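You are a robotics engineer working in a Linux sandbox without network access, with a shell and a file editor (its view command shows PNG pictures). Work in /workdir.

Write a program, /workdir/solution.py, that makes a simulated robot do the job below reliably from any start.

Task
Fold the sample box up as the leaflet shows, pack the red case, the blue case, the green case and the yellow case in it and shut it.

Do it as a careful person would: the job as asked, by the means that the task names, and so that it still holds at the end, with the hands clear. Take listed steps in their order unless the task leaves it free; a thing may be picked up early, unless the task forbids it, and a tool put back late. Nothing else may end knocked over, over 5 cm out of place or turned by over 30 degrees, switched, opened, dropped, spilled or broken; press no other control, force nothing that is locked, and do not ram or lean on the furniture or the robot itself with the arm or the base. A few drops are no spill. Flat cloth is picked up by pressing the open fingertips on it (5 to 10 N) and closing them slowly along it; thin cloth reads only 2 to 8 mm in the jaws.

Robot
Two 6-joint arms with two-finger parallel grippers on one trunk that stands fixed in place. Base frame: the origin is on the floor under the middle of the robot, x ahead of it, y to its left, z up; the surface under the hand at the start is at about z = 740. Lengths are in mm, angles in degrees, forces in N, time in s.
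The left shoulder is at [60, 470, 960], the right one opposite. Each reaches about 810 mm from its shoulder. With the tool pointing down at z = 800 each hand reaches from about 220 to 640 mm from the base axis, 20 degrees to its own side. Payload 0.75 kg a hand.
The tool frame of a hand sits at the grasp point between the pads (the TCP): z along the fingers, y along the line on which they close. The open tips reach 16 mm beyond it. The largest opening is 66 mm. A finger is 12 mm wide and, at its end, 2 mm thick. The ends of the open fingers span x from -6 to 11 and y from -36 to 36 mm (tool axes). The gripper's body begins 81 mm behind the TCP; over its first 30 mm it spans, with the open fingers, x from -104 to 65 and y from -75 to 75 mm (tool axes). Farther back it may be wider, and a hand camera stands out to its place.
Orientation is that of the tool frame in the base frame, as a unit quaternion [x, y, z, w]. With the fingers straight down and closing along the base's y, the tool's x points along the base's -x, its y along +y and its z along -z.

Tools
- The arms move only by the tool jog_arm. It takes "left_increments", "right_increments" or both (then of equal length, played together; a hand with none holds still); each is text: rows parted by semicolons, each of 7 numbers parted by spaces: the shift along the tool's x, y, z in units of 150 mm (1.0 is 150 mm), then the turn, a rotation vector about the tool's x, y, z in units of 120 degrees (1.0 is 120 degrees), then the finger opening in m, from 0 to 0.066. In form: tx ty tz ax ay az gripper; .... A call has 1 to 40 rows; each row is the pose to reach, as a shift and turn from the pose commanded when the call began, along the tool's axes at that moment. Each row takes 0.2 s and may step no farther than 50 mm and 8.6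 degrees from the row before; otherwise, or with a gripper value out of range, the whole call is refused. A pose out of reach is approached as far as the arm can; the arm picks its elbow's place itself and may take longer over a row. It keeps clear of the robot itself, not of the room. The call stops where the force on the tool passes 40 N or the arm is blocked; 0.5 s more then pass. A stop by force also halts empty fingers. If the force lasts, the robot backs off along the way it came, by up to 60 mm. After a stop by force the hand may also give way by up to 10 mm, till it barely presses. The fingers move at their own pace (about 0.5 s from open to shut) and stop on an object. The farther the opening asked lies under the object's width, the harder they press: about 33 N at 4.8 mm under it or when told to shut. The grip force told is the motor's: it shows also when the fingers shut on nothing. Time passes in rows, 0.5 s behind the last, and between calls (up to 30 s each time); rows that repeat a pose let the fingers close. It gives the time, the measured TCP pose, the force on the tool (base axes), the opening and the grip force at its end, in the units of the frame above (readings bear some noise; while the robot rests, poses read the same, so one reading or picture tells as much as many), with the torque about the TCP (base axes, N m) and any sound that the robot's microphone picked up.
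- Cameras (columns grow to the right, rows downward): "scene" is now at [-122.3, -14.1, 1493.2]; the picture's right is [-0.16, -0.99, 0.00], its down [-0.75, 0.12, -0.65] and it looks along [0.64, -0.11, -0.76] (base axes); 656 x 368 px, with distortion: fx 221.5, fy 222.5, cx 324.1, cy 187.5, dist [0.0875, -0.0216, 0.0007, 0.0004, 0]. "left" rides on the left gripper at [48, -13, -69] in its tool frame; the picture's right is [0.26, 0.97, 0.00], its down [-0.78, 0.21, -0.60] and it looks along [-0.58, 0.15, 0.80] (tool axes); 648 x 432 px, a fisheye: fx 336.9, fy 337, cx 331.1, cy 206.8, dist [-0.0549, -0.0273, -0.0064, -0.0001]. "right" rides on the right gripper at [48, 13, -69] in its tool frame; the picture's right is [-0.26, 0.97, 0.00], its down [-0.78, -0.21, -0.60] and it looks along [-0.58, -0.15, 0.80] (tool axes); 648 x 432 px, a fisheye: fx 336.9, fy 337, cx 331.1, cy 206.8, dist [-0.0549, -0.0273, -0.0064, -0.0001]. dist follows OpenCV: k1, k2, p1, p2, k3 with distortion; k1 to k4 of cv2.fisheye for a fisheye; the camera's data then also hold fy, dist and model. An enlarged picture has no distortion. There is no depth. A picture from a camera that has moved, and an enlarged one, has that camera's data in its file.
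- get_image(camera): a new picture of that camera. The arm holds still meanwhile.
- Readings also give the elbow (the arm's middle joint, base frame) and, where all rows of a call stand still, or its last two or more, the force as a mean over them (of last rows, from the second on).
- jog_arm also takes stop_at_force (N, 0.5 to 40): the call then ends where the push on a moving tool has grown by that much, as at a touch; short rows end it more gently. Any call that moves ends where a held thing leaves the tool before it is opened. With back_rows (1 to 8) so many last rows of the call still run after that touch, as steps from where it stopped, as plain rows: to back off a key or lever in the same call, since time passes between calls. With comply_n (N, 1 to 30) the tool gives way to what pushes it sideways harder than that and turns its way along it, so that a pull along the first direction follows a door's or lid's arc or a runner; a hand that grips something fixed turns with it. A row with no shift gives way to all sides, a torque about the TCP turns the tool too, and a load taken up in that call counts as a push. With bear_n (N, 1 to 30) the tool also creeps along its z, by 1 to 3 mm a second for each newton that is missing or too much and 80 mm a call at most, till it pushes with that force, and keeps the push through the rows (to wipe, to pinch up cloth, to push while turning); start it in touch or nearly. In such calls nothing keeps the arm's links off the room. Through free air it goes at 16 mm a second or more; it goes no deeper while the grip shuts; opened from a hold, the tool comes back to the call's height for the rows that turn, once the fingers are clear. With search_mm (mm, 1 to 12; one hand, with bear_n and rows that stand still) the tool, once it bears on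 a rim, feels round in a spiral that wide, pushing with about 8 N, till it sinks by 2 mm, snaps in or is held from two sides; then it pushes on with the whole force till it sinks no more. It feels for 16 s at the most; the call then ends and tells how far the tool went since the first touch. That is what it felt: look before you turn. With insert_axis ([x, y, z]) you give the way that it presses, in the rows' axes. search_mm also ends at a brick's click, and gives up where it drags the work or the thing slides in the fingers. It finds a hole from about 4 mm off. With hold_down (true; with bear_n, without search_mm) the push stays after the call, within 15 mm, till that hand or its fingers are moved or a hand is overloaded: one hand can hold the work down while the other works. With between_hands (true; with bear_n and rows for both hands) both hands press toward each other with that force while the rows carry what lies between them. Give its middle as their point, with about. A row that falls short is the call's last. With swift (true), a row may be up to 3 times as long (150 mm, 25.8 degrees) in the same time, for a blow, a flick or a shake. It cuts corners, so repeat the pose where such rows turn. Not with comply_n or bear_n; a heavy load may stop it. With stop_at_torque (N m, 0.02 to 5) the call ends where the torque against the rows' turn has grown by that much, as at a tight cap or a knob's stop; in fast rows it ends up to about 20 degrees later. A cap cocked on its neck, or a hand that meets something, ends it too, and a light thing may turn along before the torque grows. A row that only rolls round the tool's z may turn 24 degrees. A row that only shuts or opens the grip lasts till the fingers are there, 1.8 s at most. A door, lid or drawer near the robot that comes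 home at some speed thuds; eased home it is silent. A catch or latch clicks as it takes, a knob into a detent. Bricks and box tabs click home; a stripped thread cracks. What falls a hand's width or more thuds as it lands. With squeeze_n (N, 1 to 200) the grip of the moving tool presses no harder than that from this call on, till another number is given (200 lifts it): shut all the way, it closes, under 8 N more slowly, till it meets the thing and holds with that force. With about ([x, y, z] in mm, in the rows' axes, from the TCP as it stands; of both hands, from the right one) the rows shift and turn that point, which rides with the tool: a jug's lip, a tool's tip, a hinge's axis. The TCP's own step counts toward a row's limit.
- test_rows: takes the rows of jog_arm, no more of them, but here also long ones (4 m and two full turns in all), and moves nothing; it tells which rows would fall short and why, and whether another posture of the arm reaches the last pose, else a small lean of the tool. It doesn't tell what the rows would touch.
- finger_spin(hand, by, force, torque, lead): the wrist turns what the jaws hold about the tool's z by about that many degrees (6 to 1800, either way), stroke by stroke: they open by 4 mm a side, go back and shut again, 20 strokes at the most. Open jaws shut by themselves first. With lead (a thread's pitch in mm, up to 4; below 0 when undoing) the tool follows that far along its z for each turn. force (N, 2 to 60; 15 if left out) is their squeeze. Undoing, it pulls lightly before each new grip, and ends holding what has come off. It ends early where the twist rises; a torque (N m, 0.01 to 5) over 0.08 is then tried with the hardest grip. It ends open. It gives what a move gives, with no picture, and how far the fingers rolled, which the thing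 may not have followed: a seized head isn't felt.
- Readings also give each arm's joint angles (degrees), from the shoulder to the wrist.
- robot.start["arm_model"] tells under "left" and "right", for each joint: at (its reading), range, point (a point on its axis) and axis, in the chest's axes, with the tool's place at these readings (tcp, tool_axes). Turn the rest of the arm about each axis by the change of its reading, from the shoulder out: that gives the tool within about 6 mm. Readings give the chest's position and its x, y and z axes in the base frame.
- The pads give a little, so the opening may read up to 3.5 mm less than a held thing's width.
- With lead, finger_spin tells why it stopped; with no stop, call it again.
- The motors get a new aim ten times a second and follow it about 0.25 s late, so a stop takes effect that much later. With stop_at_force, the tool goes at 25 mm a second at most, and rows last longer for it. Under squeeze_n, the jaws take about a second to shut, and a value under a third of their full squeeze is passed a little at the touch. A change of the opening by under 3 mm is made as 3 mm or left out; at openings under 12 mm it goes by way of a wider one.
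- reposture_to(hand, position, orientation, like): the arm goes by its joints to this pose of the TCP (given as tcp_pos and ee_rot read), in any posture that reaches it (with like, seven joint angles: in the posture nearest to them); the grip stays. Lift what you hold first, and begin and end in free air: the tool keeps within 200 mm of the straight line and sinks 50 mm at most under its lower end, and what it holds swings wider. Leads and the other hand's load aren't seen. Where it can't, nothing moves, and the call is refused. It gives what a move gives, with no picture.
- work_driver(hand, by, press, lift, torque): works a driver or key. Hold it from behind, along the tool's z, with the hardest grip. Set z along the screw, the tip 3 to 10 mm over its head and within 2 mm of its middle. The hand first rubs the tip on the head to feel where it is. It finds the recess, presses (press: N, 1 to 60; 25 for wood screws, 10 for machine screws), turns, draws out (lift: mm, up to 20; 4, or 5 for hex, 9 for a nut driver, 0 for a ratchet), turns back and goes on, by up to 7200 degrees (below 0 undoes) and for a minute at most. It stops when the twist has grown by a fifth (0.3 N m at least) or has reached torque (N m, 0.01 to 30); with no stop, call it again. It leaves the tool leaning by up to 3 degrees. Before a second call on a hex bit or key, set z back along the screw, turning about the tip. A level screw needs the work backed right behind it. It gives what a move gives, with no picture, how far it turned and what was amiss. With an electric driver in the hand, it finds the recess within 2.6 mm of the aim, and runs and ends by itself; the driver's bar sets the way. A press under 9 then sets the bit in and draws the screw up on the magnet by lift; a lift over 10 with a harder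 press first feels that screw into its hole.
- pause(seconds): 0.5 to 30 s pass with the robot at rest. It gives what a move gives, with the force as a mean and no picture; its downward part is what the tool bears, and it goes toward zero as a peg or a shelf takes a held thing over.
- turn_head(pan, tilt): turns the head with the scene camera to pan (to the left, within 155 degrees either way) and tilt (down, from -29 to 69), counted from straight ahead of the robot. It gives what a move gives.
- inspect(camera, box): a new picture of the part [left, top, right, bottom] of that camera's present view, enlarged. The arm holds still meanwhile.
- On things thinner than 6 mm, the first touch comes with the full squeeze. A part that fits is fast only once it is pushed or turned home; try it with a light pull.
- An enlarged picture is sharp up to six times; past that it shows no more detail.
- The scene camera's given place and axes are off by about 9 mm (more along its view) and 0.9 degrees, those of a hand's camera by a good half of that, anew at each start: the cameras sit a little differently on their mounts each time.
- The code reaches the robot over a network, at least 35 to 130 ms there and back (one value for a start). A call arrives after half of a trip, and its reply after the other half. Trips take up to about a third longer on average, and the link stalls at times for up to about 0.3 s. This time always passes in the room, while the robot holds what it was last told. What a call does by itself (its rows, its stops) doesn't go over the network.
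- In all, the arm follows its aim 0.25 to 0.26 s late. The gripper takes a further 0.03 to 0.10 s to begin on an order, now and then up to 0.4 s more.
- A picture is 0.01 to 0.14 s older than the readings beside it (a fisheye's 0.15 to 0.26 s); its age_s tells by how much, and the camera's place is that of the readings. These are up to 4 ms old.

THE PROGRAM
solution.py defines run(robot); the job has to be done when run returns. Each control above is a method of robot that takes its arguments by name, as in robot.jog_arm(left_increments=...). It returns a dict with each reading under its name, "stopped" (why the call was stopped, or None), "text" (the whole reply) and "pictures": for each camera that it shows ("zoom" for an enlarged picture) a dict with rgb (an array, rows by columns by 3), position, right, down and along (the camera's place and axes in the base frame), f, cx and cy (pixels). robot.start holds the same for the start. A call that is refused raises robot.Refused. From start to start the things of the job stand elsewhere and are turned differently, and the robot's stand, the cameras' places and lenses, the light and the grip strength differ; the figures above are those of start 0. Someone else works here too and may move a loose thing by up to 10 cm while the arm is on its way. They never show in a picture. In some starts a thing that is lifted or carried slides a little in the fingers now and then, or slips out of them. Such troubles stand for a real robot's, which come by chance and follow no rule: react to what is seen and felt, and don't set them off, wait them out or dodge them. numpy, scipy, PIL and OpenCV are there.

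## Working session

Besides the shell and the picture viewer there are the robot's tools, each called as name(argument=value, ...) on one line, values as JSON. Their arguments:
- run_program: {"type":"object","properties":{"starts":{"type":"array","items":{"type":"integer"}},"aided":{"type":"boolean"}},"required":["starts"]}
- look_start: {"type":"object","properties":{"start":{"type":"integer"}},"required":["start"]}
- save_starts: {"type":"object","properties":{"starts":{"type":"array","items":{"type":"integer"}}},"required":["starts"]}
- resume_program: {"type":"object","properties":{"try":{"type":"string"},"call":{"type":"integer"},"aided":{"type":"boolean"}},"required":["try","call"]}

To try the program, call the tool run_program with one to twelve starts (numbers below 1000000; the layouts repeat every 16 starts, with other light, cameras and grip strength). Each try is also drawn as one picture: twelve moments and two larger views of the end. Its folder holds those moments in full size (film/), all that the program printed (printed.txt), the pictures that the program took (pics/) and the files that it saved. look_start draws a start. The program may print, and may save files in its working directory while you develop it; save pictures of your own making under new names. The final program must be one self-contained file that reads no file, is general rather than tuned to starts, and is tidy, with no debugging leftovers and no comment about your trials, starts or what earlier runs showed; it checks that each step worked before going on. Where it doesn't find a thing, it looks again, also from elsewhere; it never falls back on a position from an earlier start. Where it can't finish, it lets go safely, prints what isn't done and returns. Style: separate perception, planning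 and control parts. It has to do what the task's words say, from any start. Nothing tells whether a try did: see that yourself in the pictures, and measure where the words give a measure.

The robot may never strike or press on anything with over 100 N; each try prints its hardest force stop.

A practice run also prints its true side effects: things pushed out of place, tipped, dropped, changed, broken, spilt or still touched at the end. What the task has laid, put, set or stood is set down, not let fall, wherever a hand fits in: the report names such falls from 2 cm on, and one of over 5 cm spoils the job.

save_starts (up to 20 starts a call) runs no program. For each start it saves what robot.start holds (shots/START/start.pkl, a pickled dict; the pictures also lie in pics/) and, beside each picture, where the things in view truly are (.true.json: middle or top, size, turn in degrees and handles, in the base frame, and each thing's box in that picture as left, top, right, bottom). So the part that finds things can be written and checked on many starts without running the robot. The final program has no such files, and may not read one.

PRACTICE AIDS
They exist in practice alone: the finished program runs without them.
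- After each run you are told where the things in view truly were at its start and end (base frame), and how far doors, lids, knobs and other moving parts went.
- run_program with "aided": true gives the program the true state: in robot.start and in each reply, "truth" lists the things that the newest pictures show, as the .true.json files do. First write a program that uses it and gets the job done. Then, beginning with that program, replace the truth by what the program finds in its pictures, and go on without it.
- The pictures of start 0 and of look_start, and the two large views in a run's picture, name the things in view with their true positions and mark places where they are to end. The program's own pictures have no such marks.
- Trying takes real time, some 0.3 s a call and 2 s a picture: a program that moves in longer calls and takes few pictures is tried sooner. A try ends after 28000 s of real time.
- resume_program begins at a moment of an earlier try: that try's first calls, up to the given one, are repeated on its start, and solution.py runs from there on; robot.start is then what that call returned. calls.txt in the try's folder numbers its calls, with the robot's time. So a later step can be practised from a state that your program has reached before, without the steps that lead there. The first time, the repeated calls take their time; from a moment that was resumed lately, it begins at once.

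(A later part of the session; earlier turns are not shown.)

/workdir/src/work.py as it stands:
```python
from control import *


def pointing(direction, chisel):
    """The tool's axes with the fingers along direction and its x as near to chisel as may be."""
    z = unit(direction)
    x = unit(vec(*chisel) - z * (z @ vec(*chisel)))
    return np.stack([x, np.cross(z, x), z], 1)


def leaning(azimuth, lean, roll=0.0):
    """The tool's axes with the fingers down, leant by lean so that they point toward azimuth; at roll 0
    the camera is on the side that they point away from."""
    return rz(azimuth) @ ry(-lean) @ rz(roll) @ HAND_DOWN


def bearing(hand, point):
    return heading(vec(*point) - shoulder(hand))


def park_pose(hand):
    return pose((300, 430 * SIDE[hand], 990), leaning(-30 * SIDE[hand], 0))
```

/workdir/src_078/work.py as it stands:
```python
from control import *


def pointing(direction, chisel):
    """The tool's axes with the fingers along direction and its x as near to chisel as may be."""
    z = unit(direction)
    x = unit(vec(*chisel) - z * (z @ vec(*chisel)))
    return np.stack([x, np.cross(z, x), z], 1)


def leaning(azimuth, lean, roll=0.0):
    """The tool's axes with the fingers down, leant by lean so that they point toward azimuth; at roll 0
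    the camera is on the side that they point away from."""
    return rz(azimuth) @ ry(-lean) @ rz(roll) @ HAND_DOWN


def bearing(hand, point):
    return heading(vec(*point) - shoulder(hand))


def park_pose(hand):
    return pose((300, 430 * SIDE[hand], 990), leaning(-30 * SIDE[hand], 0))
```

```bash
cd /workdir; sed -n 1,340p src/plan.py
```

```text
from work import *

# ======================================================================================
# Planning: strokes of a hand in the box frame, and where the box has to lie for them
# ======================================================================================


def edge_points(solid, step=16.0):
    """Points along the edges of a solid made by block()."""
    points = []
    for i in range(8):
        for j in (i | 1, i | 2, i | 4):
            if j != i:
                count = int(np.linalg.norm(solid[j] - solid[i]) / step) + 2
                points.append(np.linspace(solid[i], solid[j], count))
    return np.unique(np.vstack(points).round(3), axis=0)


FOREARM_RADIUS = 45.0
BODY_POINTS = {h: np.vstack([edge_points(s) for s in hand_body_solids(h)]) for h in SIDE}


def finger_points(opening, sides=(1, -1), step=1.0):
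    """Points along the long edges of the fingers."""
    z = np.arange(16, -81, -step)
    table = np.array([(at, *x, *y) for at, x, y in FINGER_SECTIONS])[::-1]
    x0, x1, y0, y1 = (np.interp(z, table[:, 0], table[:, k]) for k in range(1, 5))
    return np.vstack([np.c_[x, s * (opening / 2 + y), z] for s in sides for x in (x0, x1) for y in (y0, y1)])


def hand_points(hand, T, opening):
    return apply(T, np.vstack([BODY_POINTS[hand], finger_points(opening, step=12.0)]))


def arm_points(hand, T, opening):
    """The hand and, as points on its axis, the forearm."""
    frames = joint_frames(hand, joints_for(hand, T))
    return hand_points(hand, T, opening), np.linspace(frames[2][:3, 3], frames[4][:3, 3], 14)


def arms_apart(one, other):
    """Least distance between two arms, as given by arm_points."""
    return min(cKDTree(a).query(b, distance_upper_bound=200)[0].min() - FOREARM_RADIUS * (i + j)
               for i, a in enumerate(one) for j, b in enumerate(other))


def box_clearance(points, angles):
    """Least distance of points (box frame) from the panels that don't lie on the table."""
    least = np.inf
    for name, T in panel_poses(angles).items():
        outline = PANELS[name][3]
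        if apply(T, np.c_[outline, np.zeros(len(outline))])[:, 2].max() > 6:
            distances = distance_to_block(apply(inverse(T), points), np.r_[outline.min(0), 0], np.r_[outline.max(0), CARD])
            least = min(least, distances.min())
    return least


def case_clearance(points, case):
    half = CASE_WIDTH / 2
    return distance_to_block(apply(inverse(case), points), vec(-half, -half, 0), vec(half, half, CASE_HEIGHT)).min(initial=np.inf)


def outline_of(points, step=12.0):
    """Points round the convex hull of points as seen from above."""
    if not len(points):
        return np.zeros((0, 2))
    hull = cv2.convexHull(points[:, :2].astype("f4"))[:, 0].astype(float)
    return np.vstack([np.linspace(a, b, int(np.linalg.norm(b - a) / step) + 1, endpoint=False)
                      for a, b in zip(hull, np.roll(hull, -1, 0))])


class Shadow:
    """What a set of points (z from the table) covers from above, in the layers that obstacles take up."""

    def __init__(self, points, thin=outline_of):
        z = points[:, 2]
        self.low = 6 * np.unique(np.rint(points[z < CASE_HEIGHT + 9, :2] / 6), axis=0)
        self.plate = thin(points[(z > 22) & (z < PLATE_Z + 12 - TABLE_Z)])
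        self.foot, self.high = thin(points[z < 60]), thin(points[(z >= 60) & (z < 240)])


class Room:
    """The fixed things on the table, and the cases that lie on it."""

    def __init__(self, distances, cases):
        self.distances, self.cases = distances, cases

    def without(self, colours):
        return Room(self.distances, {colour: case for colour, case in self.cases.items() if colour not in colours})

    @staticmethod
    def placed(frames, xy):
        return np.einsum("nij,mj->nmi", frames[:, :2, :2], xy) + frames[:, None, :2, 3]

    def free(self, xy):
        cells = np.rint((xy - (MAP_X[0], MAP_Y[0])) / MAP_CELL).astype(int)
        cells = np.clip(cells, 0, np.array(self.distances.shape) - 1)
        return self.distances[cells[..., 0], cells[..., 1]]

    def clearance(self, frames, shadow):
        """For each frame that the shadow may be given in: its distance from the fixed things.
        The leaflet leans away from the box, which leaves more room higher up."""
        return np.min([(self.placed(frames, shadow.plate)[..., 0] - PLATE_X - 6).min(1, initial=999),
                       self.free(self.placed(frames, shadow.foot)).min(1, initial=999) - 4,
                       self.free(self.placed(frames, shadow.high)).min(1, initial=999) + 10], 0)

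    def from_case(self, colour, xy):
        case, half = self.cases[colour], vec(CASE_WIDTH, CASE_WIDTH) / 2
        return distance_to_block((xy - case[:2, 3]) @ case[:2, :2], -half, half).min(-1, initial=999)

    def near(self, xy, gap):
        """The cases that lie within the gap of these points."""
        return [colour for colour in self.cases if self.from_case(colour, xy) < gap]

    def in_the_way(self, frames, shadow, gap):
        """For each frame and each case: whether the shadow comes within the gap of it."""
        low = self.placed(frames, shadow.low)
        return np.array([self.from_case(colour, low) < gap for colour in self.cases], bool).reshape(-1, len(frames)).T


def crease_frame(hinge, along, angles=None):
    """In the box frame: origin on the crease, x across it to the flap lying flat, z to the inner face."""
    parent, at, axis, _ = PANELS[hinge]
    return panel_poses(angles or {})[parent] @ pose(at + np.abs(axis) * along,
                                                     np.stack([np.cross(UP, axis), -axis, UP], 1))


def crease_torque(hinge, angle):
    """N mm that it takes to fold a crease to this angle."""
    _, _, axis, outline = PANELS[hinge]
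    return 1.1 * np.ptp(outline @ axis[:2]) * min(angle / 10, 1)


def jaws(point, finger, tilt, opening, flip, lean=0.0):
    """The tool in a crease frame, closing across the crease, with a fingertip (1: the outer one, -1: the
    inner one) at point (x, z). Tilt raises the outer one; lean turns the hand about the line between them."""
    across = vec(cos(tilt), 0, sin(tilt))
    z = ry(-tilt) @ vec(0, sin(lean), -cos(lean))
    middle = vec(point[0], 0, point[1]) + ry(-tilt) @ vec(-finger * opening / 2, 0, TIP_HALF_WIDTH * abs(sin(lean)))
    return tip_at(middle, np.stack([np.cross(flip * across, z), flip * across, z], 1))


class Stroke:
    """What one hand does, as named runs of waypoints in the box frame; the first waypoint is in free air."""

    def __init__(self, hand, frame=np.eye(4), cost=0.0, **runs):
        self.hand, self.cost, self.frame = hand, cost, frame
        self.runs = {name: [way.seen_from(frame) for way in ways] for name, ways in runs.items()}
        ways = [way for run in self.runs.values() for way in run]
        self.first = ways[0]
        self.keys, opening = [(raised_to(ways[0].tool, 110), ways[0].grip)], None
        for way in ways:
            opening = opening if way.grip is None else way.grip
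            mm, degrees = gap_between(self.keys[-1][0], way.tool)
            if mm > 25 or degrees > 12 or way is ways[-1] or way.force @ way.force > 50 and mm > 4:
                self.keys.append((way.tool, opening))

    def points(self):
        return np.vstack([hand_points(self.hand, T, opening) for T, opening in self.keys])

    def tree(self):
        return cKDTree(self.points)

    def shadow(self):
        return Shadow(self.points)

    def margin(self, boxes, room):
        """For each pose of the box: by how many mm, roughly, it may lie off before this stroke fails."""
        margin = np.min([3 * joint_margin(self.hand, boxes @ T) - 9 for T, _ in self.keys], 0)
        reached = np.flatnonzero(margin > 0)
        if len(reached):
            margin[reached] = np.minimum(margin[reached], room.clearance(boxes[reached], self.shadow))
        return margin


def hands_apart(worker, holder):
    held = hand_points(holder.hand, holder.runs["press"][-1].tool, 0)
    return worker.tree.query(held, distance_upper_bound=60)[0].min()


def variants(alongs, leans=(0,)):
    return itertools.product(SIDE, alongs, leans, (1, -1))


def crack_strokes(hinge, width, alongs, tilt=36):
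    """Close the fingers lightly till one meets the edge of a flat flap, pin the card beside the flap with
    the other, and tilt the hand about that one."""
    light, hard = (0, 0, -10), (0, 0, -31)
    for hand, along, lean, flip in variants(alongs):
        def at(t, opening, from_edge):
            return jaws((width - from_edge, CARD / 2), -1, t, opening, flip, lean)
        yield Stroke(hand, crease_frame(hinge, along),
                     hover=[Way(raised(at(-3, 65, 60), 9), 65)],
                     press=[Way(at(-3, 65, 60), force=light, pace=4, rest=1), Way(at(-3, 58, 60), 53, light, pace=2, rest=3),
                            Way(at(-3, 53, 55), force=hard, pace=2, rest=2)],
                     tilt=[Way(at(-3, 53, 55), 33, hard, rest=3), Way(at(8, 53, 55), force=hard, pace=3),
                           Way(at(tilt, 49, 55), 27, hard, pace=6)],
                     leave=[Way(at(tilt - 10, 62, 55), 66, (0, 0, -4), pace=8), Way(raised(at(0, 64, 58), 14), pace=12)])


def lift_path(width, start, angle):
    """Where the tip of an upright finger is when its face, set beside the edge of a flap at the start
    angle, has pushed it to this angle."""
    grip = np.clip(width * sin(start) - CARD / 2, 4.0, 14.0)
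    if angle <= 90:
        x, z = width * cos(angle) + CARD / 2 * sin(angle), width * sin(angle) - CARD / 2 * cos(angle)
        return vec(x - 0.088 * grip, z - grip)
    return (ry(-angle) @ (width - 12, 0, -CARD / 2))[::2]


def sweep_strokes(hinge, width, alongs, start, end, press):
    """Fold a flap that stands a little off the table over, with the inner face of one finger."""
    for hand, along, lean, flip in variants(alongs, (0, 15, -15)):
        def at(angle, shift=(0, 0)):
            return jaws(lift_path(width, start, angle) + shift, 1, -3 if angle < 40 else 0, 66, flip, lean)

        def push(angle):
            return ry(-angle) @ (0, 0, crease_torque(hinge, angle) / (width - 12)) - (2 * (angle < 60), 0, 0)
        fold = [Way(at(a), force=push(a), pace=5) for a in np.linspace(start, end, 12)]
        yield Stroke(hand, crease_frame(hinge, along), cost=abs(lean),
                     hover=[Way(at(start, (8, 9)), 66)],
                     fold=[Way(at(start, (8, 1)), pace=5)] + fold,
                     press=[Way(at(end), force=ry(-end) @ (0, 0, press), pace=3, rest=3)],
                     leave=[Way(at(110), pace=8), Way(at(90, (14, 0)), pace=8), Way(at(90, (14, 25)))])


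def ear_strokes(ear, end=139, start=0, height=8):
    """Take an ear of a standing side loosely between the fingertips and turn it in."""
    s = 1 if "+" in ear else -1
    radius = 47 if "front" in ear else 42
    frame = crease_frame(ear, s * (SIDE_U + height), {"side" + ear[-1]: 90}) @ pose((0, 0, -0.5))
    upward = frame[2, :3]
    for hand, lean, flip in itertools.product(SIDE, (0, 12, -12), (1, -1)):
        def at(angle, opening, back=0.0, up=0.0):
            z, y = ry(-angle) @ (-upward * cos(lean) + (sin(lean), 0, 0)), ry(-angle) @ (0, 0, flip)
            tip = ry(-angle) @ (radius, 0, opening / 2 - CARD / 2 - back) + up * upward
            return tip_at(tip, np.stack([np.cross(y, z), y, z], 1))
        fold = [Way(at(a, 6), force=ry(-a) @ (0, 0, crease_torque(ear, a) / radius), pace=10)
                for a in np.linspace(start, end, 11)[1:]]
        yield Stroke(hand, frame, cost=abs(lean),
                     hover=[Way(at(start, 40, 22, 54 - height), 40)],
                     fold=[Way(at(start, 40, 20), pace=10), Way(at(start, 6, 1.6), 6, pace=5)] + fold,
                     leave=[Way(at(a, 6), pace=10) for a in np.linspace(end, 0.6 * end, 5)[1:]]
                     + [Way(at(0.6 * end, 16, 6), 16), Way(at(0.6 * end, 16, 6, 63 - height), pace=12)])


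def on_inner_wall(front, top, inner, radius):
    """In the front wall's crease frame: (x, z) of a point on the back of the inner wall at these angles."""
    def way(angle):
        return vec(cos(angle), sin(angle))
    return (WALL_H * way(front) + (TOP_V - INNER_V) * way(front + top) + CARD / 2 * way(front + top + inner - 90)
            + radius * way(front + top + inner))


def locking_runs(flip, lean):
    """Pinch the front wall and the inner wall at their foot, ease the grip, and drag the inner wall down so
    that its tabs find their slots."""
    def at(z, grip, down=0.0, **how):
        return Way(jaws((-4.2, z), 0, 0, 0, flip, lean), grip, (0, 0, -down), **how)
    return dict(pinch=[at(16, 0, pace=1.5, rest=3, snap=True)],
                click=[at(16, 0, 12, pace=1, rest=1), at(16, 7.8, 12, rest=3, snap=True), at(12, 7.8, 20, pace=1, rest=2),
                       at(9, 7.8, 22, pace=1, rest=2)],
                leave=[at(9, 7.8, 4, rest=1), at(10, 28, rest=2), at(62, 28, pace=12)])


def pinch_strokes():
    for hand, along, lean, flip in variants((0,), (0, 15, -15)):
        runs = locking_runs(flip, lean)
        yield Stroke(hand, crease_frame("front", along), cost=abs(lean), hover=runs["leave"][-1:],
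                     reach=[Way(runs["pinch"][0].tool, 28, pace=10)], **runs)


def roll_strokes(front, top, inner):
    """Stand the front wall up, from the table or from where it has sprung back to. Then either crease its top,
    by a push close to it, or roll the inner wall over with the inner finger while the outer one backs the
    front wall."""
    for hand, along, lean, flip in variants((0,), (0, 15, -15)):
        def shut(point, push=0.0):
            return Way(jaws(point, -1, -50, 0, flip, lean), 0, (-push, 0, 0), 6)

        def behind(angles, radius, force=0.0, least=0.0, off=0.0, pace=4, rest=0):
            wall, total = angles[0], sum(angles)
            slope = np.interp(total, (160, 180, 202, 225, 243), (50, 37, 20, 6, 0))
            point = on_inner_wall(*angles, radius) + off * vec(sin(total), -cos(total))
            opening = np.clip((CARD / 2 + 2 + off - point @ (sin(wall), -cos(wall))) / sin(wall + slope), least, 64)
            push = np.minimum(ry(-total) @ (0, 0, force), (-min(force, 2), 0, 0))
            return Way(jaws(point, -1, -slope, opening, flip, lean), opening, push, pace, rest)
        least = 48 * (top + inner < 100)
        if front < 20:
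            end = on_inner_wall(0, 1, 14, INNER_H)
            hover = shut((end[0] + 8, 11))
            stand = [shut((end[0] + 8, 1.5))] + [
                shut(on_inner_wall(*angles, INNER_H) - grip * vec(sin(26), cos(26)), 1.5) for angles, grip in
                (((0, 1, 14), end[1] - 1), ((6, 5, 22), 13), ((14, 10, 28), 15), ((30, 10, 30), 16))]
            stand += [behind((a, 16, 16), r, 3, w, pace=6) for a, r, w in ((45, 28, 12), (60, 25, 24), (75, 22, 36), (90, 20, 36))]
        else:
            hover = behind((front, top, inner), 26, 0, least, 13)
            stand = [behind((a, top, inner), 26, 3, least, pace=6) for a in np.linspace(front, 90, 5)]
        bend = max(inner, 8) + 8
        yield Stroke(hand, crease_frame("front", along), cost=abs(lean), hover=[hover], stand=stand,
                     crease=[behind((90, a, bend), r, force, w, pace=3, rest=1) for a, r, force, w in
                             ((30, 20, 8, 36), (45, 19, 8, 36), (60, 16, 9, 34), (74, 13, 11, 0), (88, 11, 13, 0), (100, 11, 16, 0))
                             if a > top],
                     back=[behind((a, t, bend - 8), r, 0, 36, off, 8) for a, t, r, off in ((90, 70, 13, 0), (70, 57, 20, 3), (50, 57, 26, 13))],
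                     roll=[behind((90, t, i), r, force, w, pace=3) for t, i, r, force, w in
                           ((78, 10, 27, 5, 48), (92, 14, 28, 7, 42), (97, 28, 30, 10, 0), (97, 42, 32, 7, 0), (97, 56, 35, 6, 0))
                           if t + i > top + inner + 8],
                     swing=[Way(jaws((x, 12 + 0.12 * (x + 23.5)), -1, slope, 3.5 - x, flip, lean), 3.5 - x - squeeze, pace=1.5)
                            for x, slope, squeeze in ((-23.5, 4, 0), (-18, 7, 6), (-13, 7, 6))],
                     **locking_runs(flip, lean))


def ridge_strokes():
    """Press the top of the rolled wall down, with the edges of both fingertips across it."""
    for hand, along, lean, flip in variants((0, -30, 30), (0, 10, -10)):
        R = rx(lean) @ rz(90 * flip) @ HAND_DOWN
        T = tip_at((along, -WALL_V + 4.5, WALL_H + CARD), R)
        yield Stroke(hand, cost=abs(lean) + abs(along) / 3, hover=[Way(raised(T, 14), 20)],
                     press=[Way(T, force=(0, 0, -force), pace=4, rest=3) for force in (10, 22, 31)],
                     leave=[Way(T, pace=4), Way(raised(T, 25))])


def lift_strokes(flap, angle=30):
    """Pinch the standing lid flap and raise the lid by it, so that the back wall stays off the table."""
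    for hand, along, lean, flip in variants((0, -45, 45), (0, 15, -15)):
        def at(back, opening, up=0.0):
            frame = crease_frame("flap", along, {"back": back})
            point = (ry(-flap) @ (20 + up, 0, -opening / 2))[::2]
            T = frame @ jaws(point, 1, flap - 90, opening, flip, lean)
            return inverse(crease_frame("flap", along)) @ T
        yield Stroke(hand, crease_frame("flap", along), cost=abs(lean) + abs(along) / 9,
                     hover=[Way(at(0, 36, 26), 36)],
                     pinch=[Way(at(0, 36), pace=10), Way(at(0, CARD), 0, rest=3)],
                     lift=[Way(at(a, CARD), pace=12) for a in (angle / 3, angle / 1.5, angle, angle / 1.5, angle * 0.42)],
                     leave=[Way(at(angle * 0.42, 30), 30, rest=1), Way(at(angle * 0.42, 30, 35))])
```

```bash
cd /workdir; sed -n 341,650p src/plan.py
```

```text
def behind_lid(back, lid, radius):
    """In the back wall's crease frame: (x, z) of a point on the outside of the lid."""
    return (ry(-back) @ (WALL_H, 0, 0) + ry(-back - lid) @ (radius, 0, -CARD / 2))[::2]


def back_strokes(start, end=94):
    """Slip the lower finger under the lid's end and raise it till the back wall stands."""
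    reach = FLAP_V - WALL_V
    low = 0.38 * (reach * sin(start) - 3)
    for hand, along, lean, flip in variants((0, -30, 30), (0, 15, -15)):
        def at(point, back, push=0.0, pace=15):
            return Way(jaws(point, 1, -50 + max(back - 45, 0) / 2, 66, flip, lean), 66, ry(-back) @ (0, 0, push), pace)
        rise = [at(behind_lid(a, 0, 123 + a / 10), a, 1.6) for a in np.linspace(start + 4, end, 10)]
        yield Stroke(hand, crease_frame("back", along), cost=abs(lean) + abs(along) / 3,
                     hover=[at((reach + 22, low + 26), 0)],
                     fold=[at((reach + 14, low), 0, pace=8), at((reach - 14, low), 0, pace=6)] + rise,
                     leave=[at(behind_lid(a, 0, 130), a) for a in (78, 62, 46, 32)]
                     + [at(behind_lid(32, 0, 190), 32), at(behind_lid(32, 0, 190) + (10, 70), 32)])


def lid_strokes(radius=86):
    """With the shut fingers behind the lid, stand the back wall up and carry the lid over and down."""
    for hand, along, lean, flip in variants((0, -30, 30), (0, 15, -15)):
        def at(point, push=(0, 0, 0), pace=12, rest=0):
            return Way(jaws(point, -1, -48, -3, flip, lean), 0, push, pace, rest)

        def behind(back, lid, r, pace=12):
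            torque = crease_torque("lid", 90) - 65 * sin(lid)
            return at(behind_lid(back, lid, r), ry(-back - lid) @ (0, 0, torque / r), pace)
        shut = behind_lid(90, 90, radius - 6)
        yield Stroke(hand, crease_frame("back", along), cost=abs(lean) + abs(along) / 3,
                     hover=[at(behind_lid(30, 0, 190))],
                     fold=[at(behind_lid(26, 0, 120))] + [behind(a, 0, r) for a, r in ((45, 105), (60, 100), (75, 90))]
                     + [behind(90, a, radius - 8 + a / 8) for a in np.linspace(0, 58, 6)],
                     low=[behind(90, 67, radius, 5)],
                     press=[at(shut, (-1, 0, -6), 3), at(shut, (-2, 0, -12), 3, 2)],
                     leave=[at(shut, pace=3), at(shut + (0, 12), pace=4), at(shut + (12, 60))])


def wall_strokes(force=22):
    """Press on the top of the front wall, leaning away from the lid; then push the edge of the lid's flap
    in over the wall with the upright back of a finger."""
    for hand, along, lean, flip in variants((0, -40, 40), (0, 15, -15)):
        def at(shift, tilt, push=(0, 0, 0), pace=4, rest=0):
            return Way(jaws(vec(0, WALL_H + CARD / 2) + shift, -1, -tilt, 0, flip, lean), 0, push, pace, rest)
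        yield Stroke(hand, crease_frame("front", along), cost=abs(lean) / 3 + abs(along) / 5, hover=[at((-5, 9), 42)],
                     press=[at((-5, 0), 42, (-3, 0, -force / 2)), at((-5, 0), 42, (-6, 0, -force), rest=1)],
                     off=[at((-5, 0), 42, (0, 0, -5)), at((3, 5), 42), at((40, 12), 42, pace=10), at((40, 6), 22, pace=10)],
                     brace=[at((x, 6), 22, (-push, 0, 0), 4) for x, push in ((10, 0), (2, 1), (-6, 2.5), (-13, 3.5))],
                     leave=[at((0, 8), 22), at((25, 20), 22, pace=8)])


LEANS = [(0, 0)] + [(azimuth, lean) for lean in (15, 30) for azimuth in range(0, 360, 45)]


def hold_strokes(spots, force=22):
    """Press the card on the table with the shut fingers."""
    for hand, spot, (azimuth, lean), roll in itertools.product(SIDE, spots, LEANS, (0, 90, 180, 270)):
        R = leaning(azimuth, lean, roll)
        T = tip_at((*spot, CARD + TIP_HALF_WIDTH * abs(R[2, 0])), R)
        yield Stroke(hand, cost=lean / 3 + 3 * spots.index(spot), hover=[Way(raised(T, 9), 0)],
                     press=[Way(T, force=(0, 0, -force), pace=4, rest=1)], leave=[Way(raised(T, 15), pace=5)])


def clamp_strokes(force=22):
    """Pinch a side at its foot so that it stands upright, and press the box on the table."""
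    for side in ("side+", "side-"):
        for hand, (along, away), flip in itertools.product(SIDE, ((45, 0), (34, 15), (18, 28)), (1, -1)):
            lean = -away if "+" in side else away

            def at(x, z, opening):
                return jaws((x, z), -1, 3, opening, flip, lean)
            yield Stroke(hand, crease_frame(side, along), cost=abs(lean) / 3,
                         hover=[Way(at(-8, 52, 36), 36)],
                         reach=[Way(at(-8, 4, 36), pace=10)],
                         pinch=[Way(at(-CARD / 2, 4, CARD), 0, pace=4, rest=4)],
                         press=[Way(at(-CARD / 2, CARD / 2, CARD), force=(0, 0, -force), pace=4, rest=1)],
                         leave=[Way(at(-CARD / 2, 5, CARD), pace=4), Way(at(-8, 6, 20), 20, rest=1),
                                Way(at(-8, 52, 20), pace=12)])


CASE_LEANS = (0, 10, -10, 20, -20, 35, -35, 50, -50)


def case_grip(lean):
    """The tool in a case's frame, closing along its x."""
    return tip_at((0, 0, 5 + TIP_HALF_WIDTH * abs(sin(lean))), leaning(90, lean))


def packed_pose(colour):
    return pose((*CASE_SPOTS[colour], CARD))


def put_strokes(colour, hand):
    for lean, yaw in itertools.product(CASE_LEANS[:5], (0, 180)):
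        T = packed_pose(colour) @ pose(R=rz(yaw)) @ case_grip(lean)
        yield Stroke(hand, cost=abs(lean), put=[Way(T, 52)])


class Task:
    """The ways in which one hand may do a piece of work, and in which the other may hold the box meanwhile.
    clear(stroke) tells whether a holder keeps off the box; the arms stay the gap apart."""

    def __init__(self, workers, holders=(), clear=lambda stroke: True, gap=22, lever_cost=0.0):
        self.workers, self.holders, self.gap, self.lever_cost = list(workers), list(holders), gap, lever_cost
        self.clear = functools.cache(clear)
        self.apart = functools.cache(hands_apart)

    def margins(self, strokes, boxes, room):
        return np.array([stroke.margin(boxes, room) for stroke in strokes]).reshape(-1, len(boxes))

    def go_together(self, worker, holder, box):
        if worker.hand == holder.hand or not self.clear(holder) or self.apart(worker, holder) < self.gap:
            return False
        held = arm_points(holder.hand, box @ holder.runs["press"][-1].tool, 0)
        return all(arms_apart(held, arm_points(worker.hand, box @ T, opening)) >= self.gap for T, opening in worker.keys)

    def levers(self):
        """How far each holder is from the line along which each worker pushes."""
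        tips = np.array([apply(holder.first.tool, TIP) for holder in self.holders])
        return np.array([np.abs(apply(inverse(worker.frame), tips)[:, 1]) for worker in self.workers])

    def pick(self, working, holding, boxes, least):
        """Given their margins, the best worker and holder for all of these poses of the box, or None."""
        def costs(strokes, margins):
            return np.where(margins >= least, [stroke.cost for stroke in strokes] - np.minimum(margins, 25), np.inf)
        cost = costs(self.workers, working)
        if not self.holders:
            return (self.workers[cost.argmin()], None) if cost.min() < np.inf else None
        cost = cost[:, None] + costs(self.holders, holding) + self.lever_cost * self.levers
        pairs = np.argwhere(cost < np.inf)
        for i, j in pairs[np.argsort(cost[cost < np.inf])]:
            if all(self.go_together(self.workers[i], self.holders[j], box) for box in boxes):
                return self.workers[i], self.holders[j]
        return None

    def choice(self, boxes, room, least):
        return self.pick(*(self.margins(strokes, boxes, room).min(1) for strokes in (self.workers, self.holders)), boxes, least)

    def choices(self, boxes, room, least):
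        """The choice for each of the box's poses in turn."""
        working, holding = (self.margins(strokes, boxes, room) for strokes in (self.workers, self.holders))
        return (self.pick(working[:, k], holding[:, k], [box], least) for k, box in enumerate(boxes))


def blank_shadow(angles):
    return Shadow(rim_points(angles)[::2], lambda points: points[:, :2])


def slide_between(start, boxes, f):
    """The poses that a fraction f of straight slides from one pose of the box leads to."""
    a = vec(*start[:2, 3], heading(start[:, 0]))
    return np.array([on_table(*(a + f * (vec(*box[:2, 3], heading(box[:, 0])) - a))) for box in boxes])


def find_place(task, later, box, angles, room, first_yaw):
    """Where to slide the box to for a task, and for as many of the later ones as may be."""
    yaw = heading(box[:, 0])
    yaws = {yaw} | {y for y in first_yaw + np.arange(-24, 25, 8.0) if abs(y) < max(abs(yaw), 10) and abs(y - yaw) > 4}
    places = np.array(list(itertools.product(np.arange(280, 490, 12.5), np.arange(-215, 130, 15.0), yaws)))
    boxes = np.array([on_table(*place) for place in places])
    blank = blank_shadow(angles)
    keep = (room.clearance(boxes, blank) > 8) & (task.margins(task.workers, boxes, room).max(0) >= 8)
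    places, boxes = places[keep], boxes[keep]
    if not len(boxes):
        raise Failed("there is no place where the hands reach the box")
    blocked = room.in_the_way(boxes, blank, 24)
    passable = np.ones(len(boxes), bool)
    for f in np.linspace(0, 1, 8)[1:-1]:
        between = slide_between(box, boxes, f)
        passable &= room.clearance(between, blank) > min(room.clearance(box[None], blank)[0] - 2, 4)
        blocked |= room.in_the_way(between, blank, 8)
    cost = (0.5 * np.linalg.norm(places[:, :2] - box[:2, 3], axis=1) + 2 * np.abs(places[:, 2]) + 70 * blocked.sum(1)
            + 4 * np.maximum(22 - task.margins(task.workers, boxes, room).max(0), 0))
    for rank, other in enumerate(later):
        cost += 50 / (1 + rank / 3) * (other.margins(other.workers, boxes, room).max(0) < 14)
    order = [k for k in np.argsort(cost) if passable[k]]
    for least in (14, 8):
        for first in range(0, len(order), 120):
            batch = order[first:first + 120]
            for k, chosen in zip(batch, task.choices(boxes[batch], room, least)):
                if chosen:
                    return boxes[k]
    raise Failed("there is no place where the hands reach the box")


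def sweep_between(hand, a, b):
    """Poses from a to b with the tip on a straight line, turned as the joints would turn."""
    q, tips = [joints_for(hand, T) for T in (a, b)], [apply(T, TIP) for T in (a, b)]
    count = int(max(np.abs(q[1] - q[0]).max() / 20, np.linalg.norm(tips[1] - tips[0]) / 45)) + 1
    return [tip_at(tips[0] + f * (tips[1] - tips[0]), tool_at(hand, q[0] + f * (q[1] - q[0]))[:3, :3])
            for f in np.arange(1, count) / count] + [b]


def find_route(hand, start, goal, height, room_at):
    """Poses that lift a hand, carry it over and lower it. room_at(pose) is below 0 where it would be too near to something."""
    best = (-np.inf,)
    for top in TABLE_Z + height + np.array([0, 60, 120]):
        a, b = raised_to(start, top), raised_to(goal, top)
        enough = min(0, room_at(a) - 3, room_at(b) - 3) if top == TABLE_Z + height else 0
        detours = [[pose(rz(azimuth) @ (130, 0, 0)) @ end] for azimuth in range(0, 360, 45) for end in (b, a)]
        for detour in [[]] + detours:
            corners = [a, *detour, b]
            poses = [a] + [T for pair in zip(corners, corners[1:]) for T in sweep_between(hand, *pair)]
            least = 0.0
            for T in poses:
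                least = min(least, room_at(T), 20 * joint_margin(hand, T))
                if least < min(best[0], -8):
                    break
            if least >= max(enough, -8):
                return poses + [goal]
            if least > best[0]:
                best = (least, poses + [goal])
    return best[1]


def find_case_move(case, targets, room_at):
    """The hand and the grip (the tool in the case's frame) that take a case to the first of the targets that
    any grip serves. room_at(hand, pose, opening) is below 0 where a hand would be too near to something."""
    def usable(hand, T):
        return all(joint_margin(hand, P) > 4 and room_at(hand, P, 58) > 0 for P in (T, raised(T, 65), T @ pose((0, 0, -60))))

    picks = [(hand, quarter, lean) for lean in CASE_LEANS for hand in SIDE for quarter in (0, 90, 180, 270)
             if usable(hand, case @ pose(R=rz(quarter)) @ case_grip(lean))]
    for target in targets:
        moves = []
        for (hand, quarter, lean), half in itertools.product(picks, (0, 180)):
            pick, put = (T @ case_grip(lean) for T in (case @ pose(R=rz(quarter)), target @ pose(R=rz(half))))
            if joint_margin(hand, put) > 4:
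                swing = np.abs(joints_for(hand, put) - joints_for(hand, pick)).max()
                margin = min(joint_margin(hand, pick), joint_margin(hand, put), 12)
                moves.append((abs(lean) + swing / 15 - margin, len(moves), hand, pick, put))
        for _, _, hand, pick, put in sorted(moves):
            if room_at(hand, put, 50) > 0 and joint_margin(hand, raised(put, 65)) > 4:
                return hand, pick, put
    return None


def spare_places(colour, box, taken, room):
    """Poses at which a case lies handy, off the box and away from the taken points, the best first."""
    xy = np.array(list(itertools.product(np.arange(260, 560, 20.0), np.arange(-520, 521, 20.0))))
    away = np.minimum(cKDTree(taken).query(xy)[0],
                      distance_to_block((xy - box[:2, 3]) @ box[:2, :2], vec(-130, -150), vec(130, 280)))
    free = (away > 58) & (room.free(xy) > 70)
    for other, case in room.cases.items():
        free &= (np.linalg.norm(xy - case[:2, 3], axis=1) > 85) | (other == colour)
    here = room.cases[colour][:2, 3]
    cost = 0.2 * np.linalg.norm(xy - here, axis=1) - np.minimum(away, 130) + 0.3 * np.abs(xy[:, 0] - 380)
    return [on_table(*xy[k], yaw) for k in np.argsort(cost) if free[k] for yaw in (0, 90)][:80]


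class Flap:
    """A flap that is folded up from the table: its width, the places along it to work at, the angle to
    sweep it to and the force to press it with, the least angle to rest at, and where to hold the card."""

    def __init__(self, width, alongs, end, press, enough, spots):
        self.width, self.alongs, self.end, self.press, self.enough, self.spots = width, alongs, end, press, enough, spots


ON_FLOOR = [(0, 45), (0, -45), (0, 100), (0, -100)]
ON_LID = [(0, 190), (0, 150), (0, 230), (40, 150), (-40, 150), (0, 100)]
FLAPS = {**{"side" + tag: Flap(WALL_H, (-55, 0, 55), 141, 10, 72, ON_FLOOR) for tag in "+-"},
         **{"wing" + tag: Flap(37.5, (205, 185, 225), 153, 16, 90.5, ON_LID) for tag in "+-"},
         "flap": Flap(36, (0, -45, 45), 112, 7, 58, ON_LID)}


@functools.cache
def crack_task(hinge):
    if hinge == "top":
        return Task(crack_strokes(hinge, TOP_V - INNER_END_V, (0,)))
    return Task(crack_strokes(hinge, FLAPS[hinge].width, FLAPS[hinge].alongs))


def keeps_off(states, cases=()):
    """A test whether a stroke keeps off the box in these states, and off these cases in it."""
    return lambda stroke: (all(box_clearance(stroke.points, angles) > 10 for angles in states)
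                           and all(case_clearance(stroke.points, case) > 2.5 for case in cases))


def sweep_task(hinge, angles):
    flap = FLAPS[hinge]
    return Task(sweep_strokes(hinge, flap.width, flap.alongs, max(angles[hinge], 14), flap.end, flap.press),
                hold_strokes(flap.spots), keeps_off([{**angles, hinge: flap.end - 5}]), lever_cost=0.25)


def ear_task(ear, angles):
    """The back ears are turned farther, so that they rest square and let the back wall up."""
    end, height = (139, 8) if "front" in ear else (158, 26)
    return Task(ear_strokes(ear, end, angles[ear], height), hold_strokes([(0, 30), (0, -30), (0, 100), (0, -100)]),
                keeps_off([angles, {**angles, ear: 90}, {**angles, ear: end}]))


def slide_tasks(angles, cases):
    """Ways to slide the box: with one hand on the floor and one on the lid, which also turns it, or with one."""
    clear = keeps_off([angles], cases)
    on_floor = [stroke for stroke in hold_strokes([(0, -30), (0, 30)], 12) if clear(stroke)]
    if angles["back"] > 3:
        return [Task(on_floor)]
    return [Task(on_floor, hold_strokes([(0, 190), (0, 230), (0, 150)], 12), clear, gap=35), Task(on_floor)]


@functools.cache
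def roll_task(front=0, top=0, inner=0):
    return Task(roll_strokes(front, top, inner), clamp_strokes(), gap=14.5)


@functools.cache
def lid_task():
    return Task(lid_strokes(), wall_strokes())
```

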